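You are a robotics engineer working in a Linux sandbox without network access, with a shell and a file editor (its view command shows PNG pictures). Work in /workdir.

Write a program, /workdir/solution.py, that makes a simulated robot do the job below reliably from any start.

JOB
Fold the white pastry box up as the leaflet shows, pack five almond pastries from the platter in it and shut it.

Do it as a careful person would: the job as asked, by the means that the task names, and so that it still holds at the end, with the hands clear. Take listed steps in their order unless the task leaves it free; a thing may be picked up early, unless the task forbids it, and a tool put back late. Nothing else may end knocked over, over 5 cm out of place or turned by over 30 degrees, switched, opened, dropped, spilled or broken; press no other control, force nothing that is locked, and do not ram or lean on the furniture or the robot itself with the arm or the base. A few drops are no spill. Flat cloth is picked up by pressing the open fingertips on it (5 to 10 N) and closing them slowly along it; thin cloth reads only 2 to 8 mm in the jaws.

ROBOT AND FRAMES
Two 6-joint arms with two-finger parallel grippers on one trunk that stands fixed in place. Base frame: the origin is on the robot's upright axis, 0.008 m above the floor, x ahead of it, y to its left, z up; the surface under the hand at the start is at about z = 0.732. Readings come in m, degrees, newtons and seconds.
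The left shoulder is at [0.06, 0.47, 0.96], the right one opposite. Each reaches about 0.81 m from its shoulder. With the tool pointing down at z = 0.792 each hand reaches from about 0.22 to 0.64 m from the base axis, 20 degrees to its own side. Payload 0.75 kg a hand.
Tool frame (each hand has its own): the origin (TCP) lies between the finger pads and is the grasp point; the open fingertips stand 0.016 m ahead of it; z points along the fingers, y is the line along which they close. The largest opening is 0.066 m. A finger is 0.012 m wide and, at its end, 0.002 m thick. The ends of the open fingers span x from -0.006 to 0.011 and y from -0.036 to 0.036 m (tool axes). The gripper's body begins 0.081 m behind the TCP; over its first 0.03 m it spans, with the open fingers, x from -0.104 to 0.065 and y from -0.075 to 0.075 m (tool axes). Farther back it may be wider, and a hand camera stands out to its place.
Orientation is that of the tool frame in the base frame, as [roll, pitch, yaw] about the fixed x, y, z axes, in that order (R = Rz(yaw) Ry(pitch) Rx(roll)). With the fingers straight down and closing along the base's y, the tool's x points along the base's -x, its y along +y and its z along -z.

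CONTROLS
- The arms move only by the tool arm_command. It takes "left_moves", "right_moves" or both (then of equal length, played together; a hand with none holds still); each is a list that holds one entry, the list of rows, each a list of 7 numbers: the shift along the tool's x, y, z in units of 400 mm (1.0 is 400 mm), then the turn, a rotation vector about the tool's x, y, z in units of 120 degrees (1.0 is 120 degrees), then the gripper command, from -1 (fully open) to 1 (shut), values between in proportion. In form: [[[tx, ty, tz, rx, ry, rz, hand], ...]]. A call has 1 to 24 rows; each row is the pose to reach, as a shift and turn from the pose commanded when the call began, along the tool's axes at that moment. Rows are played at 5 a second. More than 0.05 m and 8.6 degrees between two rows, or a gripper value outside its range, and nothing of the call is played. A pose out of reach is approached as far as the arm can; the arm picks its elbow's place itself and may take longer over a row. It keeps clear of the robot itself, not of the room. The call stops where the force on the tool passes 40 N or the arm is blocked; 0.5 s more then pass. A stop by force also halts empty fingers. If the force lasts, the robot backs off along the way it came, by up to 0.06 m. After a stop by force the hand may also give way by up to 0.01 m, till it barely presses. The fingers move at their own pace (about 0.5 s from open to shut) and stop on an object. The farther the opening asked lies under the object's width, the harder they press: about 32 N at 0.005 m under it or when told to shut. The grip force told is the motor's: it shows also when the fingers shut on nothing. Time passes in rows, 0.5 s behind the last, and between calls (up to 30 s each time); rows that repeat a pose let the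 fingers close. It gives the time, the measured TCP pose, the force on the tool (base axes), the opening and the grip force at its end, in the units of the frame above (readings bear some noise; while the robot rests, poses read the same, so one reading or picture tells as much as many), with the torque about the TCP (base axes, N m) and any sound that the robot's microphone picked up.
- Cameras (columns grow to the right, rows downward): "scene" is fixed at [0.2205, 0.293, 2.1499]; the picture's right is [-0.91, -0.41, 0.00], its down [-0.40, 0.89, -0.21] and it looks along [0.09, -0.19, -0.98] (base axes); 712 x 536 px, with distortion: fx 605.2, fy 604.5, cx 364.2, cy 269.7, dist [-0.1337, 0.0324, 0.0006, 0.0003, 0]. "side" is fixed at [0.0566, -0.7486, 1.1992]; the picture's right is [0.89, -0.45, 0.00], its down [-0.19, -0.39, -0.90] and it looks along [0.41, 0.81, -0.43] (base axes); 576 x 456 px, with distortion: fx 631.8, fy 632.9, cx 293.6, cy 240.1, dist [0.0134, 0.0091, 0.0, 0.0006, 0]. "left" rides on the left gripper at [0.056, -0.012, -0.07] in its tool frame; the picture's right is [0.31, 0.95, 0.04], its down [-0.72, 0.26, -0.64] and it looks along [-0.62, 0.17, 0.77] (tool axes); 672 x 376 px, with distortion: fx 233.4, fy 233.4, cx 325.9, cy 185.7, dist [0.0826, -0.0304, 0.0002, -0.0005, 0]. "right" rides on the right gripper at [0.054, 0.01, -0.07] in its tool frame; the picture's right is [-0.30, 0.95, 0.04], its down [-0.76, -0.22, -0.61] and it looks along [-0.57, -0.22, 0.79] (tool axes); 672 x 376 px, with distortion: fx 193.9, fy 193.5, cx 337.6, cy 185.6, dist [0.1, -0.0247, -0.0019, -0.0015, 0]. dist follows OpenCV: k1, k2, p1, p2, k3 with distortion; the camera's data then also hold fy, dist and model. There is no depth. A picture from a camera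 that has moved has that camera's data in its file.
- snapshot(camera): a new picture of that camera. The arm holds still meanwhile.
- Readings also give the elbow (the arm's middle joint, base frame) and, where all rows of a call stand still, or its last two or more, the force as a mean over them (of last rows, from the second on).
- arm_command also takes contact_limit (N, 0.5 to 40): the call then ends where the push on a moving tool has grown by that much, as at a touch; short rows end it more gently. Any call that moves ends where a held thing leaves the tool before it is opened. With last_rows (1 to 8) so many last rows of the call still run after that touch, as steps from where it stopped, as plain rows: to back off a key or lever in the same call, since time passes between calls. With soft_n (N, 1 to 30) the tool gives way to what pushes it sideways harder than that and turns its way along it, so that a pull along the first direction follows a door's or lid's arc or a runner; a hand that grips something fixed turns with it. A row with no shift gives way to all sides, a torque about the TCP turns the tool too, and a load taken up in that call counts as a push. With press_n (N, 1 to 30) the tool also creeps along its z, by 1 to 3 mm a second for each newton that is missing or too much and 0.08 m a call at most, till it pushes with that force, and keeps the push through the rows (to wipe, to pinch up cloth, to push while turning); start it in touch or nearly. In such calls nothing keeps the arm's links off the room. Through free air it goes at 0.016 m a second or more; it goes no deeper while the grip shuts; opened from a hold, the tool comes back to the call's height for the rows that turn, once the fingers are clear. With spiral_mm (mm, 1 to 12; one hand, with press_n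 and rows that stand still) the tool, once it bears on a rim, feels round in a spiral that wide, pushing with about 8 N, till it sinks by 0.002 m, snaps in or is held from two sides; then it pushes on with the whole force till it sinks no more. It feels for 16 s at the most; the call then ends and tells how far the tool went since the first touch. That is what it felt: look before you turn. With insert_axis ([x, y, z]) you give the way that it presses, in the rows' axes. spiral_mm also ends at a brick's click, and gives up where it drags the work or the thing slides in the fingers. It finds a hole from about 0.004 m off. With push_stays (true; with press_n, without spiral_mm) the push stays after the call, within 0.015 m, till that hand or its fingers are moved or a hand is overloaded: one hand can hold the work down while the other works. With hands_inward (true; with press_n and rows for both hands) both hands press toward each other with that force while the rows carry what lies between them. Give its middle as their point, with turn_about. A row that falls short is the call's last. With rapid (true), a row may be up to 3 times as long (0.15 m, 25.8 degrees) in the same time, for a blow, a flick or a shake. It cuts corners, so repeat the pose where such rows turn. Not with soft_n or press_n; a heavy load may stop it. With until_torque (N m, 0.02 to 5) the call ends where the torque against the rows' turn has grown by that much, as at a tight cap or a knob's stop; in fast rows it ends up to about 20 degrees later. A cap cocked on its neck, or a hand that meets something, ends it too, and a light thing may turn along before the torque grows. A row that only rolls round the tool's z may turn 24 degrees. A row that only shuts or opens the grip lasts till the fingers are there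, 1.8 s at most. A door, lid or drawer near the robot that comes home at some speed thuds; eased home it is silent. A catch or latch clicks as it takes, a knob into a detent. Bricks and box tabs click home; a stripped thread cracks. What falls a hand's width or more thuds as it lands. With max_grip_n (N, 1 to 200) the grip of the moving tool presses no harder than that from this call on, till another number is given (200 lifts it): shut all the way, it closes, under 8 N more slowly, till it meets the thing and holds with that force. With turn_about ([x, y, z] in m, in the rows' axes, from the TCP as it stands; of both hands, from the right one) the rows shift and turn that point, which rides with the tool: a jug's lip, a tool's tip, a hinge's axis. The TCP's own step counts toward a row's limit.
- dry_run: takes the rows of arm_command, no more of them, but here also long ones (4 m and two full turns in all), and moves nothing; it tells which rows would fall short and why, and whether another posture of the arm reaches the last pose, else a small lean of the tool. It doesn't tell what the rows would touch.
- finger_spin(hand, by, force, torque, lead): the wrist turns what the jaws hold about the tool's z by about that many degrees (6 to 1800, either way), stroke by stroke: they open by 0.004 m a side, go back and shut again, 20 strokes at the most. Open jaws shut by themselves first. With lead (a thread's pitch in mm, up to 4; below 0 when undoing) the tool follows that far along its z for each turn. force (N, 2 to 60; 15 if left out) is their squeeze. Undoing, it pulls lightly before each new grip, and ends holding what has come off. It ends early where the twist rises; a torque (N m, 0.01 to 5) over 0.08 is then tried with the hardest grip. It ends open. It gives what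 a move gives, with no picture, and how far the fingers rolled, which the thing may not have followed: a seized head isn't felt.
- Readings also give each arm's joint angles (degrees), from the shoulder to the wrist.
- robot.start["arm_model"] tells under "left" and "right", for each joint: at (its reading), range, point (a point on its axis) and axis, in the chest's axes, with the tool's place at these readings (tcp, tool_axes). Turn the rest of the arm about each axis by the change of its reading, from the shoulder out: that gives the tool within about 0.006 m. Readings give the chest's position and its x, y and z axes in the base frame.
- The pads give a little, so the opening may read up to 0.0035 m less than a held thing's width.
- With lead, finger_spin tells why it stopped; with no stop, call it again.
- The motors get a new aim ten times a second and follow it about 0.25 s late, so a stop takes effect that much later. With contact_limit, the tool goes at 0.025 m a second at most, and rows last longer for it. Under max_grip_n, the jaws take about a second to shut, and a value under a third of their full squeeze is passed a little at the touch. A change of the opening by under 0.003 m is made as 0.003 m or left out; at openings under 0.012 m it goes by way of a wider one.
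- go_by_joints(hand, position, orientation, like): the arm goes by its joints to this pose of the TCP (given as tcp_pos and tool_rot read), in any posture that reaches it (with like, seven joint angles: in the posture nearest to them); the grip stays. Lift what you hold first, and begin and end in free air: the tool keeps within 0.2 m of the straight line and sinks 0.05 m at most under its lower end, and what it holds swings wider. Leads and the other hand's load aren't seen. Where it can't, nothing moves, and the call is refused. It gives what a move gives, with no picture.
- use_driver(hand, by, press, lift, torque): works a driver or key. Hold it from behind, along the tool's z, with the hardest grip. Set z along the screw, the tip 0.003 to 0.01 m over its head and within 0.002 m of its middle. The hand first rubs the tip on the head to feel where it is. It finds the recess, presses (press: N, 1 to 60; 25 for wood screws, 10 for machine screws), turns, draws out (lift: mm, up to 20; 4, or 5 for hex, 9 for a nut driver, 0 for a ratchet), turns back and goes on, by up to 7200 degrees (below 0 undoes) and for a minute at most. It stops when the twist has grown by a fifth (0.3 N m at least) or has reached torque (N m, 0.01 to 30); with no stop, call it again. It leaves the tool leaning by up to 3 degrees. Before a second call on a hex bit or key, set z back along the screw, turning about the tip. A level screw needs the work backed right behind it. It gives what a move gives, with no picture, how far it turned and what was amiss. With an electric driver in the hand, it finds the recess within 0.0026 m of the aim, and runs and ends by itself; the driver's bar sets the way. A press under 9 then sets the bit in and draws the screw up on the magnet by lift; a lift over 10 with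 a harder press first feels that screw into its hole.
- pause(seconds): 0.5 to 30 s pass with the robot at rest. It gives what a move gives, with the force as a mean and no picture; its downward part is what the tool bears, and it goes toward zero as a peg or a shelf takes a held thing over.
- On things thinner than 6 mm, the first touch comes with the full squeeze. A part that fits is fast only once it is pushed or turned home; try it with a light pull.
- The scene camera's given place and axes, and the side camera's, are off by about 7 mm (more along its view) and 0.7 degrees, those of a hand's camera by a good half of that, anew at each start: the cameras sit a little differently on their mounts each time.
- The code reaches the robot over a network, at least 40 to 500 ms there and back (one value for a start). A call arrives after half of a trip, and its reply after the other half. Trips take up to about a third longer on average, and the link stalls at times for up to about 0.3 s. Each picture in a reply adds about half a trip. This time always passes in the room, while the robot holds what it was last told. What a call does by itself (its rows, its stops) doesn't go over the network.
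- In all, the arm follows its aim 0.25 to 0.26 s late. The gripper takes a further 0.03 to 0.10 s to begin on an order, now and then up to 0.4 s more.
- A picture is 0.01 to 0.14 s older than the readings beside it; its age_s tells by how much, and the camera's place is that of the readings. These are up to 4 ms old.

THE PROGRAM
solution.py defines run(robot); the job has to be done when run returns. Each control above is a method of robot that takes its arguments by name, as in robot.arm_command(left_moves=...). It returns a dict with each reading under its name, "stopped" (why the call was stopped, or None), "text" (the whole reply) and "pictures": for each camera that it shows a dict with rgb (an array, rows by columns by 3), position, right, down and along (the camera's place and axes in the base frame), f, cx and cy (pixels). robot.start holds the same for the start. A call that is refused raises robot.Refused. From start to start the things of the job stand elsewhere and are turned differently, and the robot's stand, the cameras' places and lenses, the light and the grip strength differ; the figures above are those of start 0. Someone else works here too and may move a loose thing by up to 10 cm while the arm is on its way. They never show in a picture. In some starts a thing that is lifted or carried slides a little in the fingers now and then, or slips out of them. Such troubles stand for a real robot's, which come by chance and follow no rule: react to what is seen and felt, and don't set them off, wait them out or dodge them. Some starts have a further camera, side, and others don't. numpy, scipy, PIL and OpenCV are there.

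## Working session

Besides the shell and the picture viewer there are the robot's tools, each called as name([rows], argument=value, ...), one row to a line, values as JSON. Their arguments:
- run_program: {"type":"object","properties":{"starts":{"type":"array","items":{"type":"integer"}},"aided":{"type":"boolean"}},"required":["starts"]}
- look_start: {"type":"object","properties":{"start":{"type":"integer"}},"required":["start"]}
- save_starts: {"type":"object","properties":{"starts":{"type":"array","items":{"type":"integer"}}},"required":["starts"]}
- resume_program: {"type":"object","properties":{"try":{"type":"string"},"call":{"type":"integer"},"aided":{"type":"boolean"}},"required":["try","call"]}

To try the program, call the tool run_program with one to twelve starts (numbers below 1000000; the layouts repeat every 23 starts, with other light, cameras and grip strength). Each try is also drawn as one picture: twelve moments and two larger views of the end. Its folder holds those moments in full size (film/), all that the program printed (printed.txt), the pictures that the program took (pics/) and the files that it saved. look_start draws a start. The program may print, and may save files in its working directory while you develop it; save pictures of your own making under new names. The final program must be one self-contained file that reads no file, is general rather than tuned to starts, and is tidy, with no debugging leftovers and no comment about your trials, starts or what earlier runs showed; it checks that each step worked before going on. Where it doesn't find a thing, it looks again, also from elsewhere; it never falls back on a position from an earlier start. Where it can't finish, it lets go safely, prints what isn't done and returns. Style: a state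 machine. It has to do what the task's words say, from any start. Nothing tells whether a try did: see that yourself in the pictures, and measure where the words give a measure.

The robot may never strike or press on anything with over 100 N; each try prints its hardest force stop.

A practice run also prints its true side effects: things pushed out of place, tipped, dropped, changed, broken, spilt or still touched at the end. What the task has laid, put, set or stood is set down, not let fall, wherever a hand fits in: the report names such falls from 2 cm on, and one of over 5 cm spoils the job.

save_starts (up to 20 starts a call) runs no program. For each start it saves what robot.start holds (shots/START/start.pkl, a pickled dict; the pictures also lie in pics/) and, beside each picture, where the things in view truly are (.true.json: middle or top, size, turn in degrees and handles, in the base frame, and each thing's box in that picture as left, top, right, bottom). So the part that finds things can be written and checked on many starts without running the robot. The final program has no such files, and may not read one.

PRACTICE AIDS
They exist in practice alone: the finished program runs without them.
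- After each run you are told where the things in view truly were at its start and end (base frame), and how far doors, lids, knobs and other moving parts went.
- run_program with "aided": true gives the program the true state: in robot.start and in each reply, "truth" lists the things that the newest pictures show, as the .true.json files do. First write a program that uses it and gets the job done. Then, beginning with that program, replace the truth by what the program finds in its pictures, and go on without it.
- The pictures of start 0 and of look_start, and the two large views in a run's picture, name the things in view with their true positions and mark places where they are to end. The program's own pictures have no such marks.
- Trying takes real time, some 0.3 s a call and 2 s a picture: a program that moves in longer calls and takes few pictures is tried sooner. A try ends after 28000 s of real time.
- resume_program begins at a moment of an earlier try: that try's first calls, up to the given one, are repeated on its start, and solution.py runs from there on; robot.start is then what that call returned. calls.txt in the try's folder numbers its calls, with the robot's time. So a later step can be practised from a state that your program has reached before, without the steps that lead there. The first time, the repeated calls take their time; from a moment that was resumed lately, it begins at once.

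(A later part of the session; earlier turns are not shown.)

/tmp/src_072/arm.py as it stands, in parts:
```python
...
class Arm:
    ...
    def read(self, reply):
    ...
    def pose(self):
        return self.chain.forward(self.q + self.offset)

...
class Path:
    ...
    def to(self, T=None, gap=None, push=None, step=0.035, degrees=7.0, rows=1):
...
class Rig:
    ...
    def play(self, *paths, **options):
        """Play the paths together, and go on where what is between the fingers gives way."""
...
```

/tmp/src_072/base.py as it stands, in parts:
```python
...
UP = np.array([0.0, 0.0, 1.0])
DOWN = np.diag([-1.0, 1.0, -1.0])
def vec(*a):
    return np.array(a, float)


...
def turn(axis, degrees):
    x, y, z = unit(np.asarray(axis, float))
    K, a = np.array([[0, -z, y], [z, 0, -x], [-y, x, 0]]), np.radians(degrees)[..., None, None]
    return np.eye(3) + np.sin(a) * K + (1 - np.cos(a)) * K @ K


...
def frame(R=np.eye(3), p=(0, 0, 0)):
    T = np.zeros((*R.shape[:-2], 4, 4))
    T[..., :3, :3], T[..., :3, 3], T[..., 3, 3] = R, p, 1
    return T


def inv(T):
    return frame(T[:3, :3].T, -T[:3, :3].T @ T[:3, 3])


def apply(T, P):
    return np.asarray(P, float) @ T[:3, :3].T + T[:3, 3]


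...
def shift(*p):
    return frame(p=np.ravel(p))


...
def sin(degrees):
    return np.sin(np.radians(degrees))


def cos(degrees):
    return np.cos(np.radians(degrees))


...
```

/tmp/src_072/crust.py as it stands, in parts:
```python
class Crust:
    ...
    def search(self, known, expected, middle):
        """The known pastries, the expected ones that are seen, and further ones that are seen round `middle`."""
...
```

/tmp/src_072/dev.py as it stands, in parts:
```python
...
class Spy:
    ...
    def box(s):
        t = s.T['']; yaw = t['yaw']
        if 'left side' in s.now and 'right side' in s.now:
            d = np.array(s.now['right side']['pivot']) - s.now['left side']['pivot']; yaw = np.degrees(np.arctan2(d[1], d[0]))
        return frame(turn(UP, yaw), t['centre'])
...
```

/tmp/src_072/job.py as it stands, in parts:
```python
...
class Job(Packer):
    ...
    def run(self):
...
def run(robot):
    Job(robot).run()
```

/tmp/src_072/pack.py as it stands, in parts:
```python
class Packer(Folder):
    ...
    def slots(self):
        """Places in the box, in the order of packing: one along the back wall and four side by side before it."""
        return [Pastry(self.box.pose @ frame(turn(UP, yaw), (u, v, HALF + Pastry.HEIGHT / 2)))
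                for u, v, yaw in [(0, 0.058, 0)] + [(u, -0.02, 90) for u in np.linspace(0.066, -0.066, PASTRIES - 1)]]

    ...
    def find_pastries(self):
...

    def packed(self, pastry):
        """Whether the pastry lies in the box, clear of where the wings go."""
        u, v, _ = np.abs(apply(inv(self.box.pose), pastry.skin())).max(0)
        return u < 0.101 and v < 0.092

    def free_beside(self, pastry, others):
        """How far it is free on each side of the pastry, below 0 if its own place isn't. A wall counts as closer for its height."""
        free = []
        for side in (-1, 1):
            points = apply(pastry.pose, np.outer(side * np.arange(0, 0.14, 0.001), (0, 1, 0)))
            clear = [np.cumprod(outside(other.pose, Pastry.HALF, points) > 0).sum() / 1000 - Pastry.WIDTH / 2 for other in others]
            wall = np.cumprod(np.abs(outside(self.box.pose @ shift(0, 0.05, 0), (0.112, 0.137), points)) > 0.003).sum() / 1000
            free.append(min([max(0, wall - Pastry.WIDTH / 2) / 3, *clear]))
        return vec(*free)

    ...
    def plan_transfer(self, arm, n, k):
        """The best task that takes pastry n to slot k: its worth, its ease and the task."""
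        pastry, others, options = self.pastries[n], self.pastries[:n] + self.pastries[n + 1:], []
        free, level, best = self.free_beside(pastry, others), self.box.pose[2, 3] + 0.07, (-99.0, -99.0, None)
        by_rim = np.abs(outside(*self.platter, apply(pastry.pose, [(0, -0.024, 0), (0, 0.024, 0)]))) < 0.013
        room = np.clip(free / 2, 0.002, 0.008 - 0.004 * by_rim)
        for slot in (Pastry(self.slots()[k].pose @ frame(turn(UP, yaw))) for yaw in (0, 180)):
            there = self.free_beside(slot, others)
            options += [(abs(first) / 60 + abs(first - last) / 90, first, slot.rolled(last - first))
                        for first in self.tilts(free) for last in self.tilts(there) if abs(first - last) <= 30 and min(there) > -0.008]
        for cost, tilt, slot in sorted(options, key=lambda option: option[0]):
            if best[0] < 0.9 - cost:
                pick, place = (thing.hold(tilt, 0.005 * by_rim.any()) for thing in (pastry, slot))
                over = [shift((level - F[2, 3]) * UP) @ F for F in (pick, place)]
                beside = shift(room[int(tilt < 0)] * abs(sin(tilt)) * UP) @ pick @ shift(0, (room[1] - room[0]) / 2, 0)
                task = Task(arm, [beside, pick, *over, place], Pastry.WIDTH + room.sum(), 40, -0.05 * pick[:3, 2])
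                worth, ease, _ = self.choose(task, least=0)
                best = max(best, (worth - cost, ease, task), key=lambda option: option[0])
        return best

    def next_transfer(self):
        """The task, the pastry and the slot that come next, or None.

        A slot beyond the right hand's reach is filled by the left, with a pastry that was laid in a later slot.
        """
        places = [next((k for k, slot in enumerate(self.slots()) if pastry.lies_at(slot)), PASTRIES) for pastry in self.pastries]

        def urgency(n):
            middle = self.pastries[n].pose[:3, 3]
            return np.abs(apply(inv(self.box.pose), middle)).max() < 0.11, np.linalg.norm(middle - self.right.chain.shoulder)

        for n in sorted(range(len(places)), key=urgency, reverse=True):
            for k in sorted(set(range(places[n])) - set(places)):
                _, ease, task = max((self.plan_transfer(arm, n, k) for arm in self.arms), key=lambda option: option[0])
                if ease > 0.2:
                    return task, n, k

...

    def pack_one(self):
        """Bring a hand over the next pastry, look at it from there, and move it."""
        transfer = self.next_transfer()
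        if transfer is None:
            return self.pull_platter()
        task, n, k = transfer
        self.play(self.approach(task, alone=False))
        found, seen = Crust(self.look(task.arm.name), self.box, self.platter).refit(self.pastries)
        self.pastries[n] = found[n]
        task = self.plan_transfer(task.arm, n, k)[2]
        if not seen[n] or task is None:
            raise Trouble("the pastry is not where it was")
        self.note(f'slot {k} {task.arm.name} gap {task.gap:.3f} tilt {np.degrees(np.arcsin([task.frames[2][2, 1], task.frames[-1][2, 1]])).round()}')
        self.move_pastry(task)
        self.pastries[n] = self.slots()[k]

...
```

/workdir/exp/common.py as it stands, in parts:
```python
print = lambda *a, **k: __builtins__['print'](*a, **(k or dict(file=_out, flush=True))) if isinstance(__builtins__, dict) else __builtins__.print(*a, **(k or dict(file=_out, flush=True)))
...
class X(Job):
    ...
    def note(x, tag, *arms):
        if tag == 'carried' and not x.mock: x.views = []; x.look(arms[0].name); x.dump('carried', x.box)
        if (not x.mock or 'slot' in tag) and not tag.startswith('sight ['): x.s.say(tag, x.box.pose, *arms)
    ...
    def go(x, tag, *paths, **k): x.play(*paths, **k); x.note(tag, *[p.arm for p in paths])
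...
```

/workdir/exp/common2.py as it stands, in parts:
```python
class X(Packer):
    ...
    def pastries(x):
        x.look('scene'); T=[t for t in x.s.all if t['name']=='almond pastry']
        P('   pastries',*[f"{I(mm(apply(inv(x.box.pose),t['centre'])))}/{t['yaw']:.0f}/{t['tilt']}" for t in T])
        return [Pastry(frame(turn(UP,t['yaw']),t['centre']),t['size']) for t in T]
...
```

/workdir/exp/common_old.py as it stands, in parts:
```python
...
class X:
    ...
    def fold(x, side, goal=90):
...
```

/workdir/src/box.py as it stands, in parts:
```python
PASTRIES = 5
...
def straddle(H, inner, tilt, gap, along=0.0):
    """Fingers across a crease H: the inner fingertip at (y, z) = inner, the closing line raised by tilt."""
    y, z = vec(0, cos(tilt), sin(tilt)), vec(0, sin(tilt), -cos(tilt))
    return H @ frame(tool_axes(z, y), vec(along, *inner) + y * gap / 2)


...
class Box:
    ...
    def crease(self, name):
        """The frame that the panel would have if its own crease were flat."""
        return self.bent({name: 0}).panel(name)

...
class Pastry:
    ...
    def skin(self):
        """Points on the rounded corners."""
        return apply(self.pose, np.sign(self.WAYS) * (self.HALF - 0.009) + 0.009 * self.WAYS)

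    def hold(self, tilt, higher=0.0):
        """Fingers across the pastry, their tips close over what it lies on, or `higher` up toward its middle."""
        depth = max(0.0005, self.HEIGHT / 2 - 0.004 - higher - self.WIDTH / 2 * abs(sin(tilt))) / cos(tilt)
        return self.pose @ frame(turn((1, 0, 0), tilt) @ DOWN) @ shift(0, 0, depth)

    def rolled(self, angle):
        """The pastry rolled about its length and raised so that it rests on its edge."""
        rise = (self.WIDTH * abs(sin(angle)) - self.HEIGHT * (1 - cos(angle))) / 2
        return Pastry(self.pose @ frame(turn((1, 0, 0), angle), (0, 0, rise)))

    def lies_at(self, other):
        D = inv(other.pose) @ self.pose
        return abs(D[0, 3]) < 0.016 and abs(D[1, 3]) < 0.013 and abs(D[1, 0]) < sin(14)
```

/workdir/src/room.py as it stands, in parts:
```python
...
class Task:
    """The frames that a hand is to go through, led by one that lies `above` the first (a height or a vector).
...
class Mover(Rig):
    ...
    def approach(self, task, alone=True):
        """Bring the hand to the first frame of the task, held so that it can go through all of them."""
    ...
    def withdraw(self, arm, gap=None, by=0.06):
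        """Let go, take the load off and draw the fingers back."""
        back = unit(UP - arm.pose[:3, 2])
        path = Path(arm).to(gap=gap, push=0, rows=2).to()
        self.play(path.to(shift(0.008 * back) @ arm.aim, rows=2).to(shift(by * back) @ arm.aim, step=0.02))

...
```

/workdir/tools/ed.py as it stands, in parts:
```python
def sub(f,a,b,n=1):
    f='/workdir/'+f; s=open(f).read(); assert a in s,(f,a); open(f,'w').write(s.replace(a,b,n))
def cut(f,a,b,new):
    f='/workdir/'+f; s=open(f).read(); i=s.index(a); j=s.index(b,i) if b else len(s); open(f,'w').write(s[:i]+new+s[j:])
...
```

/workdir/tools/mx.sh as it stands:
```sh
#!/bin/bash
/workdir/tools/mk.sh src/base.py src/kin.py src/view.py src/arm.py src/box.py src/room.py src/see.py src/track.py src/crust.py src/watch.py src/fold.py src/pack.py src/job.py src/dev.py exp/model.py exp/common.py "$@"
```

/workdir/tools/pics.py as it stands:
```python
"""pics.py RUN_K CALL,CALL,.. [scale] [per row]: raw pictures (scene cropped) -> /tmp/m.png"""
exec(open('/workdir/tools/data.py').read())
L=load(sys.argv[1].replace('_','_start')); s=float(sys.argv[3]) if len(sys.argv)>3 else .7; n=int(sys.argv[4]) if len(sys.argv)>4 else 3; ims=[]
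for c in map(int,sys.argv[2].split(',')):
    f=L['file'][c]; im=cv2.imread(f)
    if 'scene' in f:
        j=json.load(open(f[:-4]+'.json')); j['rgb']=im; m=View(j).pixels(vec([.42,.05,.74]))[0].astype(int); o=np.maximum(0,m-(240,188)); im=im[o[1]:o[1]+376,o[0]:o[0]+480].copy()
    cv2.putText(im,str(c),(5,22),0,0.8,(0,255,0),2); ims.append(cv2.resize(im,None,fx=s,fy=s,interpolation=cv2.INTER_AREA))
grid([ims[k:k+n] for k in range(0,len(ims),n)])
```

```bash
cd /workdir && awk '/ slot /{f=1} f' runs/071_start57/out.txt | cut -c1-130 | tail -n +121 | grep -E "at |grip|pastries 1|While|shut|down|half|tuck 79" | tail -32; echo; for d in runs/06[4-9]_* runs/071_*; do awk -v d=$(basename $d) '/ slot /{f=1} f && /left the tool|not between/{print d, $0}' $d/out.txt | cut -c1-110; done | grep -v 071_start57
```

```text
952 at r-89,-17,15 e3,1,5 F2,-2,9 g44/0  
953 grip r-94,-15,18 e1,2,4 F9,16,-2 g12/2  
While packing the pastries: the pastry is not between the fingers
967 pastries 1 -16,-22 30,-23 71,-17 3,59 -94,-15
975 at l-91,-13,13 e2,-1,0 F5,-3,5 g44/0  
976 grip l-96,-14,11 e0,-1,0 F3,-2,8 g29/4  
While packing the pastries: the pastry is not between the fingers
992 pastries 1 -16,-22 28,-22 70,-16 2,59 -92,-15
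1012 pastries 1 -14,-22 31,-22 72,-16 4,59 -91,-14
1020 at r-83,-15,15 e5,1,5 F4,2,8 g45/0  
1021 grip r-89,-14,16 e2,2,2 F9,16,-3 g25/2  
While packing the pastries: the pastry is not between the fingers
1035 pastries 1 -15,-21 31,-22 71,-17 3,59 -93,-14
1043 at l-89,-12,13 e2,0,0 F5,-4,5 g45/0  
1044 grip l-95,-12,10 e-2,0,-2 F5,-8,2 g17/1  
While packing the pastries: the pastry is not between the fingers
1060 pastries 1 -16,-22 30,-23 70,-17 3,59 -73,-14
1078 pastries 1 -15,-21 30,-22 70,-16 3,60 -73,-14
1078 t2181 >> shut_lid
1093 t2207 >> shut_lid
1103 half l-44,39,87 e1,1,2 F-4,7,6 g40/1 r-45,-99,36 e0,0,0 F-4,-7,5 g40/0  
1114 tuck 79 100 r-47,-64,68 e-2,3,0 F0,-1,5 g33/1  
1116 down r-46,-87,53 e-1,0,-2 F1,2,6 g51/0  
1117 down l-45,97,35 e0,-1,0 F-2,1,3 g40/0 r-46,-88,44 e-1,-1,-1 F1,2,5 g51/1  

064_start9 While packing the pastries: the pastry is not between the fingers
064_start9 While packing the pastries: the pastry is not between the fingers
064_start9 While packing the pastries: the pastry is not between the fingers
064_start9 While packing the pastries: the pastry is not between the fingers
064_start9 While packing the pastries: the pastry is not between the fingers
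064_start9 While packing the pastries: the pastry is not between the fingers
065_start1 While packing the pastries: the pastry is not between the fingers
065_start1 While packing the pastries: the pastry is not between the fingers
065_start1    ! 606 stopped in row 6 (right hand): the held thing left the tool; the commanded pose is now the
065_start1 While packing the pastries: the pastry is not between the fingers
065_start11 While packing the pastries: the pastry is not between the fingers
065_start11 While packing the pastries: the pastry is not between the fingers
065_start11    ! 602 stopped in row 5 (right hand): the held thing left the tool; the commanded pose is now th
065_start11 While packing the pastries: the pastry is not between the fingers
065_start11 While packing the pastries: the pastry is not between the fingers
065_start11    ! 640 stopped in row 8 (right hand): the held thing left the tool; the commanded pose is now th
065_start11 While packing the pastries: the pastry is not between the fingers
065_start4 While packing the pastries: the pastry is not between the fingers
065_start4 While packing the pastries: the pastry is not between the fingers
065_start9 While packing the pastries: the pastry is not between the fingers
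065_start9 While packing the pastries: the pastry is not between the fingers
066_start11 While packing the pastries: the pastry is not between the fingers
066_start11    ! 575 stopped in row 6 (right hand): the held thing left the tool; the commanded pose is now th
066_start11 While packing the pastries: the pastry is not between the fingers
068_start2 While packing the pastries: the pastry is not between the fingers
068_start2 While packing the pastries: the pastry is not between the fingers
068_start2 While packing the pastries: the pastry is not between the fingers
068_start2 While packing the pastries: the pastry is not between the fingers
068_start2 While packing the pastries: the pastry is not between the fingers
068_start2 While packing the pastries: the pastry is not between the fingers
068_start2 While packing the pastries: the pastry is not between the fingers
068_start2 While packing the pastries: the pastry is not between the fingers
068_start2 While packing the pastries: the pastry is not between the fingers
068_start2 While packing the pastries: the pastry is not between the fingers
068_start2 While packing the pastries: the pastry is not between the fingers
068_start2 While packing the pastries: the pastry is not between the fingers
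068_start2 While packing the pastries: the pastry is not between the fingers
068_start2 While packing the pastries: the pastry is not between the fingers
068_start2 While packing the pastries: the pastry is not between the fingers
069_start13    ! 609 stopped in row 7 (right hand): the held thing left the tool; the commanded pose is now th
069_start13 While packing the pastries: the pastry is not between the fingers
071_start46    ! 664 stopped in row 6 (right hand): the held thing left the tool; the commanded pose is now th
071_start46 While packing the pastries: the pastry is not between the fingers
```

```bash
cd /workdir && python3 - <<'EOF'
import glob,re,collections,numpy as np
rows=[]
for d in sorted(glob.glob('runs/06[689]_*')+glob.glob('runs/071_*')):
    t=open(d+'/out.txt').read().split('\n'); cur=None; R=[]
    for l in t:
        m=re.search(r'slot (\d) (\w+) gap ([\d.]+) tilt \[ *(-?\d+)\. +(-?\d+)\.\]',l)
        if m: cur=dict(run=d[5:],slot=int(m[1]),t=(int(m[4]),int(m[5]))); R.append(cur)
        m=re.search(r'\d+ (at|grip|carried|down) [lr](-?\d+),(-?\d+),(-?\d+) e(-?\d+),(-?\d+),(-?\d+) F\S+ g(\d+)/(\d+)',l)
        if m and cur is not None and m[1] not in cur: cur[m[1]]=(int(m[4]),int(m[7]),int(m[8]),int(m[9]))
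    R=[r for r in R if 'down' in r][:5]
    if R:
        g=np.median([r['carried'][2] for r in R])
        for r in R: rows.append((r['t'],r['carried'][2]-g,r['down'][2]-r['carried'][2],r['down'][1],r['slot']))
c=collections.defaultdict(list)
for t,*r in rows: c[t].append(r)
for t,r in sorted(c.items()):
    r=np.array(r); print(t,len(r),'dgap',sorted(r[:,0].astype(int).tolist())[:6],'down dgap min',r[:,1].min(),'ez max',r[:,2].max(),'slots',collections.Counter(r[:,3].astype(int).tolist()).most_common())
EOF
python3 tools/pics.py 071_57 691,696,698,714,749 0.8 3 2>&1 | tail -1; grep -n snapshot runs/071_start57/calls.txt | awk '$1+0>685 && $1+0<716' | cut -d: -f2 | cut -d' ' -f1 | tr '\n' ' '
```

```text
(-33, -40) 1 dgap [-2] down dgap min 0.0 ez max 1.0 slots [(0, 1)]
(-26, -26) 3 dgap [-2, 0, 1] down dgap min 0.0 ez max 3.0 slots [(0, 3)]
(-26, -10) 1 dgap [-2] down dgap min -27.0 ez max 7.0 slots [(4, 1)]
(-18, -26) 4 dgap [-2, 1, 1, 1] down dgap min 0.0 ez max 2.0 slots [(0, 4)]
(-10, -26) 3 dgap [0, 0, 1] down dgap min 0.0 ez max 3.0 slots [(0, 3)]
(-10, -18) 1 dgap [1] down dgap min 0.0 ez max -3.0 slots [(1, 1)]
(-10, -10) 2 dgap [1, 2] down dgap min 0.0 ez max -1.0 slots [(1, 2)]
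(-10, 18) 1 dgap [2] down dgap min 0.0 ez max -1.0 slots [(0, 1)]
(0, -26) 4 dgap [0, 0, 0, 3] down dgap min 0.0 ez max -1.0 slots [(0, 4)]
(0, -10) 11 dgap [-1, -1, 0, 0, 0, 0] down dgap min 0.0 ez max 1.0 slots [(1, 11)]
(0, 0) 83 dgap [-2, -2, -2, -1, -1, -1] down dgap min -1.0 ez max 3.0 slots [(2, 27), (3, 25), (4, 22), (1, 7), (0, 2)]
(0, 10) 3 dgap [0, 0, 1] down dgap min 0.0 ez max -1.0 slots [(1, 3)]
(0, 18) 2 dgap [-1, 0] down dgap min 0.0 ez max -3.0 slots [(1, 2)]
(0, 26) 7 dgap [-1, -1, 0, 0, 0, 0] down dgap min 0.0 ez max -2.0 slots [(0, 7)]
(10, 10) 2 dgap [0, 1] down dgap min 0.0 ez max -2.0 slots [(0, 2)]
(18, 18) 2 dgap [1, 2] down dgap min 0.0 ez max -1.0 slots [(3, 2)]
KeyError: 696
686 689 691 693 697 698 707 708 709 714 
```

```bash
cd /workdir && for r in 069_start13 071_start46 066_start11; do echo $r; awk '/ slot /{f=1} f' runs/$r/out.txt | grep -B5 -A5 "left the tool" | grep -v ">>" | cut -c1-100; done; python3 tools/pics.py 071_57 689,693,697,709,714 0.75 3
```

```text
069_start13
604 slot 3 right gap 0.046 tilt [18. 18.]  
604 hover 1 -114,-326 -157,-272 22,-18 65,-14 7,66
607 at r-157,-274,15 e-1,-1,0 F2,0,5 g47/0  
608 grip r-159,-273,12 e-1,-1,-1 F3,2,5 g28/4  
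   ! 609 stopped in row 7 (right hand): the held thing left the tool; the commanded pose is now the 
611 carried r-18,-18,79 e3,2,9 F-7,-17,1 g0/13  
While packing the pastries: the pastry is not between the fingers
617 see m0.022 B358,79 8 nw=83
621 pastries 1 -116,-328 -160,-270 22,-20 65,-15 7,64
626 slot 3 right gap 0.046 tilt [18. 18.]  
071_start46
659 slot 0 right gap 0.051 tilt [-18. -26.]  
659 hover 1 85,-346 22,-364 -28,-350 214,-275 140,-309
662 at r215,-275,12 e0,0,-2 F-16,-10,4 g50/0  
663 grip r217,-275,12 e1,0,0 F-14,-10,4 g28/3  
   ! 664 stopped in row 6 (right hand): the held thing left the tool; the commanded pose is now the 
666 carried r4,61,83 e4,2,13 F-9,-19,1 g0/3  
While packing the pastries: the pastry is not between the fingers
673 see m0.011 B390,59 4 lid=10
678 pastries 1 84,-344 22,-362 -28,-348 215,-270 141,-307
683 slot 0 right gap 0.051 tilt [-18. -26.]  
066_start11
567 pastries 1 66,-268(1,1/0) 113,-212(3,0/-1) 262,-85(1,4/0) 157,-174(2,0/1) 217,-146(-2,-1/-1)
571 slot 0 right gap 0.046 tilt [-40. -40.]  
571 hover 1 66,-268(1,1/0) 113,-212(3,0/-1) 260,-83(4,4/0) 157,-174(2,0/1) 217,-146(-2,-1/-1)
574 at r260,-84,19 e1,0,2 F-14,-11,6 g47/0  
   ! 575 stopped in row 6 (right hand): the held thing left the tool; the commanded pose is now the 
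576 grip r265,-81,21 e5,2,8 F-9,-6,2 g0/7  
While packing the pastries: the pastry is not between the fingers
584 see m0.010 d0,0,-2 nbe-5  
587 pastries 1 70,-264(1,1/0) 117,-210(2,1/-1) 271,-78(2,4/1) 162,-171(2,1/1) 222,-143(-2,-1/-1)
591 slot 0 right gap 0.051 tilt [-26. -26.]  
```

View /tmp/m.png

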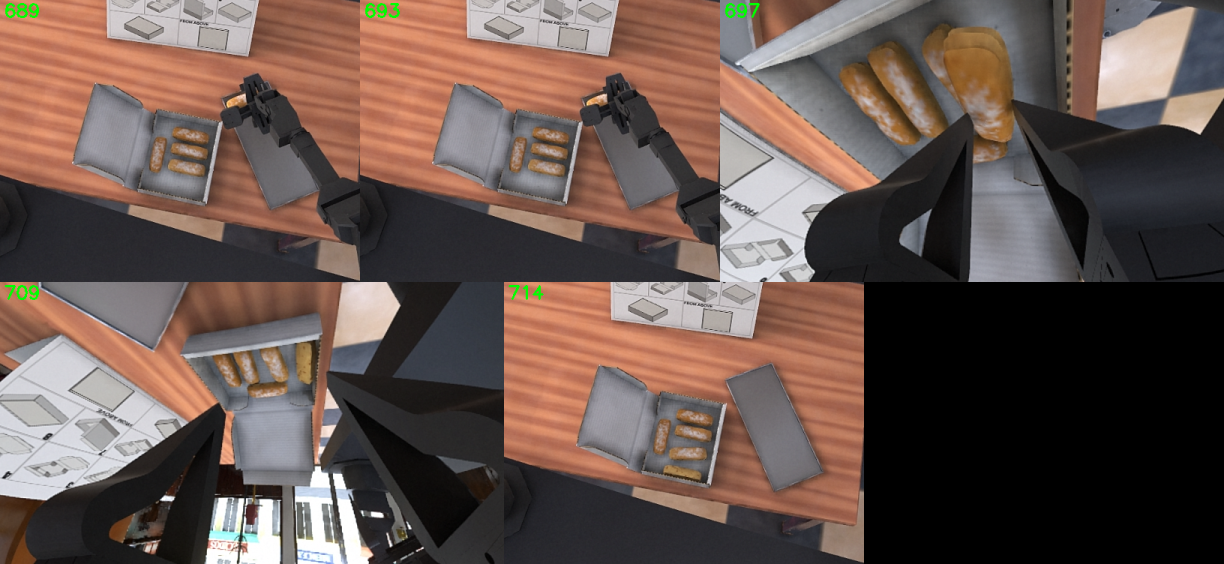

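```bash
cd /workdir && for d in runs/069_* runs/071_*; do grep -B1 -h "^While" $d/out.txt | awk -v d=$(basename $d | sed s/start//) '/^While/{sub(/^While /,""); gsub(/\(the readings.*/,""); gsub(/the force on the tool passed its limit at/,"F"); print d, $0}' ; done | grep -v "has been moved" | sort | uniq -c | grep -vE "071_(43|66|57)|069_(19|20|22)" | cut -c1-140; sed -n '/def crease_front/,/def on_front/p' src/fold.py
```

```text
      1 069_13 packing the pastries: the pastry is not between the fingers
      1 069_13 shutting the box: stopped in row 21 (left hand): F 40 N 
      1 069_14 packing the pastries: the pastry is not where it was
      1 069_15 packing the pastries: the pastry is not where it was
      1 069_17 folding the wings and the flap: the left hand has no room
      1 069_21 folding the wings and the flap: the left hand has no room
      1 071_46 folding the sides up: the far back ear is not between the fingers
      1 071_46 locking the inner wall: stopped in row 9 (right hand): F 40 N 
      1 071_46 packing the pastries: the pastry is not between the fingers
      1 071_49 locking the inner wall: stopped in row 2 (left hand): F 40 N 
      1 071_51 locking the inner wall: stopped in row 4 (left hand): F 40 N 
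      1 071_51 packing the pastries: the pastry is not where it was
      1 071_56 packing the pastries: the pastry is not where it was
    def crease_front(self):
        """Pinch the front flap just under its two creases and lean it over, so that the lower one keeps a bend."""
        arm, H, angles = self.left, self.box.crease("front"), self.box.angles

        def tip(front, reach=0.044):
            return reach * vec(cos(front), sin(front)) + HALF * vec(-sin(front), cos(front))

        def holding(front, tilt, reach=0.046):
            return straddle(H, tip(front, reach), tilt, CARD, 0.025)

        front, (y, z) = angles["front"], self.front_point(*(angles[name] for name in SPRUNG)) - tip(angles["front"])
        first = np.clip(np.degrees(np.arctan2(z, y)) - 75, -40, 0)
        spread, start = max(0, y * cos(first) + z * sin(first)), holding(front, first, 0.044)
        wide = start @ shift(0, spread / 2, 0)
        task = Task(arm, [wide, holding(27, first), holding(27, 45)], min(OPEN, spread + 0.02), 20, -0.07 * wide[:3, 2])
        self.play(self.approach(task).to(wide, step=0.015).to().to(start, 0, -2 * UP, rows=5).to()); self.note('pinched', arm)
        self.check_grip(arm, "front flap", most=0.012)
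        self.play(Path(arm).to(holding(min(front, 27), first + 10), push=-11 * UP, rows=7).to(holding(27, 45), degrees=3.8)); self.note('creased', arm)
        self.take(self.robot.pause(seconds=10))
        self.play(Path(arm).to(holding(36, 12), push=0, degrees=4))
        self.withdraw(arm, 0.03, by=0.07)
        angles.update(front=36, rim=52, inner=12)

    def rolling(self, front, total):
        """One fingertip near the inner wall's edge and the other finger on the front wall's outside: the frame and the gap."""
        rim = np.interp(total - front, (0, 64, 108, 160, 180), (0, 52, 88, 88, 72))
        tip = self.front_point(front, rim, total - front - rim, 0.008)
        y, z = 0.037 * vec(cos(front), sin(front)) + (HALF, 0) - tip
        tilt = np.clip(np.degrees(np.arctan2(z, y)), -42, 6)
        gap = y / cos(tilt) if tilt > -42 else 0.05
        return straddle(self.box.crease("front"), tip, tilt, gap), gap

    def lock_front(self):
        """The left hand pins the box; the right stands the front up, rolls the inner wall over and squeezes it home."""
        arm, angles, inward = self.right, self.box.angles, self.box.pose[:3, 1]
        front, hook = angles["front"], angles["rim"] + angles["inner"]
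        totals = np.maximum.accumulate(np.minimum(185, (front + hook, 78 + hook, 88 + hook, 165)))
        stages = np.c_[(front, max(front, 60), 85, 86), totals]
        frames = [self.rolling(*stage)[0] for stage in [*stages, (90, 195), (90, 230), (90, 270)]]
        before = shift(-0.018 * inward) @ frames[0]
        pinning = Task(self.left, [self.pin(0, 0.045)], 0.04, (-35,), 0.06)
        task = Task(arm, [before, *frames, self.on_front(10)], 0.05, 30, 0.03, partner=pinning)
        self.make_room(pinning, task)
        self.press(pinning, 14)
        path = self.approach(task, alone=False).to(before, self.rolling(*stages[0])[1], step=0.012).to(frames[0], step=0.008)
        for a, b in zip(stages, stages[1:]):
            for stage in np.linspace(a, b, int(np.abs(b - a).max() / 4) + 3)[1:]:
                path.to(*self.rolling(*stage), np.interp(stage[0], (60, 85), (0, 4)) * inward)
        self.play(path); self.note('stood', arm)
        latched = self.roll_over(totals[-1]) and self.latch()
        free = shift(-0.003 * inward) @ self.on_front(0, arm.tips[2, 3] - self.table + 0.004, OPEN)
        self.play(Path(arm).to(push=-2 * UP).to(free, OPEN, push=0, rows=7).to()); self.note('released', arm)
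        self.withdraw(arm, by=0.08)
        self.withdraw(self.left, by=0.08)
        angles.update(LOCKED if latched else SPRUNG)

    def roll_over(self, total):
        """Press and then squeeze the inner wall round, step by step as it gives way, with the front wall held upright."""
        arm, H, force, backing, stalls = self.right, self.box.crease("front"), 9, 5, 0
        while total < 244 and stalls < 4:
            F, gap = self.rolling(np.interp(total, (172, 184, 216, 236), (86, 90, 87.5, 88.5)), total + 8)
            squeeze = force * max(0, sin(total - 180)) / 1500
            push = -backing * H[:3, 1] - force * max(0.3, cos(total - 180)) * UP
            relief = 0.7 if np.linalg.norm(self.left.force) > 27 else 1
            self.play(Path(arm).to(F, max(0, gap - squeeze), push, rows=3).to(), Path(self.left).to(push=relief * self.left.aim_push))
            inner, outer = apply(inv(H) @ arm.tips, [(0, -arm.gap / 2, 0), (0, arm.gap / 2, 0)])
            y, z = inner[1:] - (-0.006, 0.0495)
            now = np.degrees(np.arctan2(z, y)) % 360 + 2 if np.hypot(y, z) < 0.048 or z > -0.02 else 180 + np.degrees(np.arccos(min(1, -y / 0.048)))
            behind = outer[1] - apply(inv(H) @ F, (0, gap / 2, 0))[1]
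            self.note(f'{force} {backing:.0f} N {now:.0f}', arm, self.left)
            stalls += force == 24
            force = min(24, force + 3) if now < total + 4 else max(9, force - 5)
            total, backing = max(now, total + 1), np.clip(backing + 900 * behind, 0, 16)
        return total >= 244

    def latch(self):
        """Squeeze the double wall and rock the fingers, which works the tabs over the floor and into their slots."""
        arm, outward = self.right, -self.box.pose[:3, 1]
        for height in (0.011, 0.011, 0.006, 0.006, 0.006):
            if height < 0.01 and arm.gap > 0.0098 and arm.tips[2, 3] > self.box.pose[2, 3] + 0.008:
                self.play(Path(arm).to(self.on_front(4, height, 0.028), 0.028, push=-8 * UP, rows=4).to(rows=3)); self.note('low', arm)
            path = Path(arm).to(self.on_front(10, height), 0, -2 * UP, rows=4).to()
            self.play(path.to(self.on_front(-5, height), push=7 * outward, rows=6).to(rows=2)); self.note('squeezed', arm)
            self.play(Path(arm).to(self.on_front(10, height - 0.002), push=-18 * UP, rows=7).to(rows=4)); self.note('home', arm)
            if "click" in self.heard:
                break
        return "click" in self.heard or arm.gap < 0.0102

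    def on_front(self, tilt, height=0.007, gap=0.0097):
```

```bash
cd /workdir && for r in 071_start46 071_start49 071_start51; do echo $r; grep -B5 -A4 "^While locking" runs/$r/out.txt | grep -v "^While\|   !" | cut -c1-130; done; sed -n '/def on_front/,/def take_front/p' src/fold.py
```

```text
071_start46
462 9 7 N 246 r-1,-81,17 e-1,-1,1 F-3,-13,8 g25/8 l0,47,3 e0,2,2 F-3,4,20 g40/0  
463 squeezed r-1,-84,20 e-1,4,8 F7,24,-1 g19/22  
464 home r-1,-85,19 e-1,4,10 F-9,-17,25 g22/28  
465 squeezed r0,-89,18 e0,0,7 F2,15,2 g9/28  
477 see m0.008 B373,111 13 front=90 rim=90 inner=90 flap=0
477 t1000 >> seat_front
482 top l0,-85,52 e0,2,0 F2,0,12 g60/0  
483 top l0,-85,52 e0,2,-1 F6,-6,30 g60/0  
071_start49
371 stood r1,-72,52 e1,2,1 F-7,-13,3 g54/1  
372 9 5 N 181 r-7,-72,40 e-7,0,-8 F-7,-14,4 g51/0 l-3,47,2 e-3,2,1 F-9,4,20 g40/0  
373 9 5 N 199 r-6,-70,33 e-6,0,-8 F-8,-17,5 g48/0 l-3,47,2 e-3,2,1 F-8,5,20 g40/0  
374 9 5 N 218 r-6,-73,27 e-6,-1,-8 F-10,-27,7 g43/3 l-3,47,2 e-3,2,1 F-7,5,21 g40/0  
387 see m0.008 B353,125 15 front=53 rim=51 inner=24 fs=91
387 t899 >> lock_front
395 stood r-1,-72,51 e-1,1,0 F-7,-14,3 g54/1  
396 9 5 N 184 r-7,-72,38 e-7,1,-9 F-7,-14,4 g51/0 l-2,46,2 e-2,1,1 F-4,3,17 g39/0  
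071_start51
342 9 5 N 180 r-5,-73,40 e-5,0,-7 F-4,-11,3 g51/0 l0,47,2 e0,2,0 F-1,2,16 g40/0  
343 9 6 N 198 r-6,-71,34 e-6,-1,-8 F-7,-19,4 g48/0 l0,47,2 e0,2,0 F-1,2,16 g40/1  
344 9 7 N 217 r-6,-74,28 e-6,-2,-7 F-10,-30,6 g44/4 l0,47,2 e0,2,0 F-1,2,16 g40/0  
345 9 8 N 223 r-3,-76,27 e-3,0,3 F-13,-34,13 g37/13 l1,48,2 e1,3,0 F-1,5,18 g40/0  
357 see m0.009 B355,133 14 front=52 rim=38 inner=43 fs=90 ffe=83
357 t738 >> lock_front
357 t738 >> drag 325,96/10 far side
361 towed l74,9,32 e-2,1,0 F-4,4,5 g2/33  
    def on_front(self, tilt, height=0.007, gap=0.0097):
        """Fingers astride the double front wall, the outer one on its outside."""
        return straddle(self.box.crease("front"), (HALF, height), tilt, -gap)

    def seat_front(self):
        """Press on top of the front wall so that its tabs go right into their slots."""
        F = self.pin(0, -0.0868) @ shift(0, 0, -0.051)
        task = Task(self.left, [F], 0.06, 20, 0.03)
        self.make_room(task)
        self.press(task, 10); self.note('top', self.left)
        self.play(Path(self.left).to(push=-18 * UP, rows=2).to(rows=3).to(push=-26 * UP, rows=2).to(rows=6)); self.note('top', self.left)
        self.withdraw(self.left, by=0.04)

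    def holding_front(self, *poses):
        """The task of holding the front wall while the box goes through these poses."""
        frames = [pose @ inv(self.box.pose) @ self.on_front(-5 if pose[2, 1] > 0.05 else 6) for pose in poses]
        return Task(self.right, frames, 0.03, (20, -20), 0.06 * (poses[0][2, 1] < 0.05), False)

    def take_front(self, *poses):
```

```bash
cd /workdir && python3 - <<'EOF'
exec(open('tools/ed.py').read())
cut('src/box.py','    def hold(self, tilt','    def rolled(','''    def hold(self, tilt, raised=(0, 0)):
        """Fingers across the pastry, their tips close over the ground, which may be `raised` on either side of it."""
        room = min(self.HEIGHT / 2 + self.WIDTH / 2 * sin(tilt) * vec(-1, 1) - raised)
        return self.pose @ frame(turn((1, 0, 0), tilt) @ DOWN) @ shift(0, 0, np.interp(room, (0.003, 0.012), (0.0025, 0.008)) / cos(tilt))

''')
sub('src/pack.py','thing.hold(tilt, 0.005 * by_rim.any())','thing.hold(tilt, 0.005 * by_rim)')
sub('src/pack.py','''                beside = shift(room[int(tilt < 0)] * abs(sin(tilt)) * UP) @ pick @ shift(0, (room[1] - room[0]) / 2, 0)
''','''                rise = room[int(tilt < 0)] * abs(sin(tilt)) + 0.002 * by_rim.any()
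                beside = shift(rise * UP) @ pick @ shift(0, (room[1] - room[0]) / 2, 0)
''')
cut('src/pack.py','    def packed(self','    def free_beside(','''    def packed(self, pastry):
        """Whether the pastry lies in the box, clear of where the wings and the flap go."""
        u, v, _ = apply(inv(self.box.pose), pastry.skin()).T
        return np.abs(u).max() < 0.101 and v.min() > -0.081 and v.max() < 0.092

    def inside(self, pastry):
        return (np.abs(apply(inv(self.box.pose), pastry.pose[:3, 3])[:2]) < (0.11, 0.1)).all()

''')
sub('src/pack.py','''        places = [next((k for k, slot in enumerate(self.slots()) if pastry.lies_at(slot)), PASTRIES) for pastry in self.pastries]

        def urgency(n):
            middle = self.pastries[n].pose[:3, 3]
            return np.abs(apply(inv(self.box.pose), middle)).max() < 0.11, np.linalg.norm(middle - self.right.chain.shoulder)
''','''        places = [next((k for k, slot in enumerate(self.slots()) if pastry.lies_at(slot) and self.packed(pastry)), PASTRIES)
                  for pastry in self.pastries]

        def urgency(n):
            return self.inside(self.pastries[n]), np.linalg.norm(self.pastries[n].pose[:3, 3] - self.right.chain.shoulder)
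''')
sub('src/pack.py','''    def pack_one(self):
        """Bring a hand over the next pastry, look at it from there, and move it."""
''','''    def push_off(self, side, point):
        """Slide a finger down the inside of a side wall, and push away the pastry that lies against it at this point."""
        H = self.box.crease(side)
        along = np.clip(apply(inv(H), point)[0], -0.055, 0.055)
        frames = [straddle(H, tip, 0, 0.036, along) for tip in (
            (-0.008, 0.04), (-0.001, 0.036), (-0.001, 0.022), (-0.007, 0.016), (-0.018, 0.014), (-0.013, 0.018))]
        path = self.approach(Task(self.left, frames, 0.036, 30, 0.04, False))
        for F in frames:
            path.to(F, rows=4)
        self.play(path); self.note('pushed', self.left)
        self.withdraw(self.left)

    def pack_one(self):
        """Bring a hand over the next pastry, look at it from there, and move it."""
        for pastry in filter(self.inside, self.pastries):
            u = apply(inv(self.box.pose), pastry.skin())[:, 0]
            if np.abs(u).max() > 0.101:
                return self.push_off("far side" if u.mean() > 0 else "near side", pastry.skin()[np.abs(u) > 0.098].mean(0))
''')
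sub('src/fold.py','''            total, backing = max(now, total + 1), np.clip(backing + 900 * behind, 0, 16)
''','''            strain = max(0, np.linalg.norm(arm.force) - 28)
            total, backing = max(now, total + 1), np.clip(backing + 900 * behind - strain, 0, 16)
''')
EOF
cat > exp/wall.py <<'EOF'
def main(x):
    pack = x.on_pack_state; done = []
    def shove():
        x.find_pastries()
        if sum(map(x.packed, x.pastries)) == 5 and not done:
            done.append(1); H = x.box.crease('near side'); p = min(x.pastries, key=lambda p: apply(inv(x.box.pose), p.pose[:3, 3])[0]); a, y, _ = apply(inv(H), p.pose[:3, 3])
            fr = [straddle(H, t, 0, 0, a) for t in ((y - .022, .014), (-.042, .012), (-.047, .014))]
            path = x.approach(Task(x.left, fr, 0, 30, .05, False))
            for F in fr: path.to(F, rows=6)
            x.play(path); x.withdraw(x.left); return
        return pack()
    x.on_pack_state = shove
    x.run()
EOF
tools/mx.sh exp/all.py; tools/mockall.sh 11 20 0 13
```

```text
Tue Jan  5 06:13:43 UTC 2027
11: 711  d8 0r1r2r3r 19 ! the platter's rim is not between the fingers;1 NOT DONE;19 move_platter;
20: 490  d9  
0: 529  d14  
13: 476  d7  
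```

```bash
cd /workdir && sed -i 's/pack = x.on_pack_state; done = \[\]/pack = x.on_pack_state; done = [1] * (int(abs(x.lenses["scene"].pose[0, 3]) * 1e4 + .5) % 4)/' exp/wall.py && sed -i "s/done.append(1); H/done.append(1); P('SHOVE'); H/" exp/wall.py && tools/mx.sh exp/wall.py && cp -r src /tmp/src_074
```

```text
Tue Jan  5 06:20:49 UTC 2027
```

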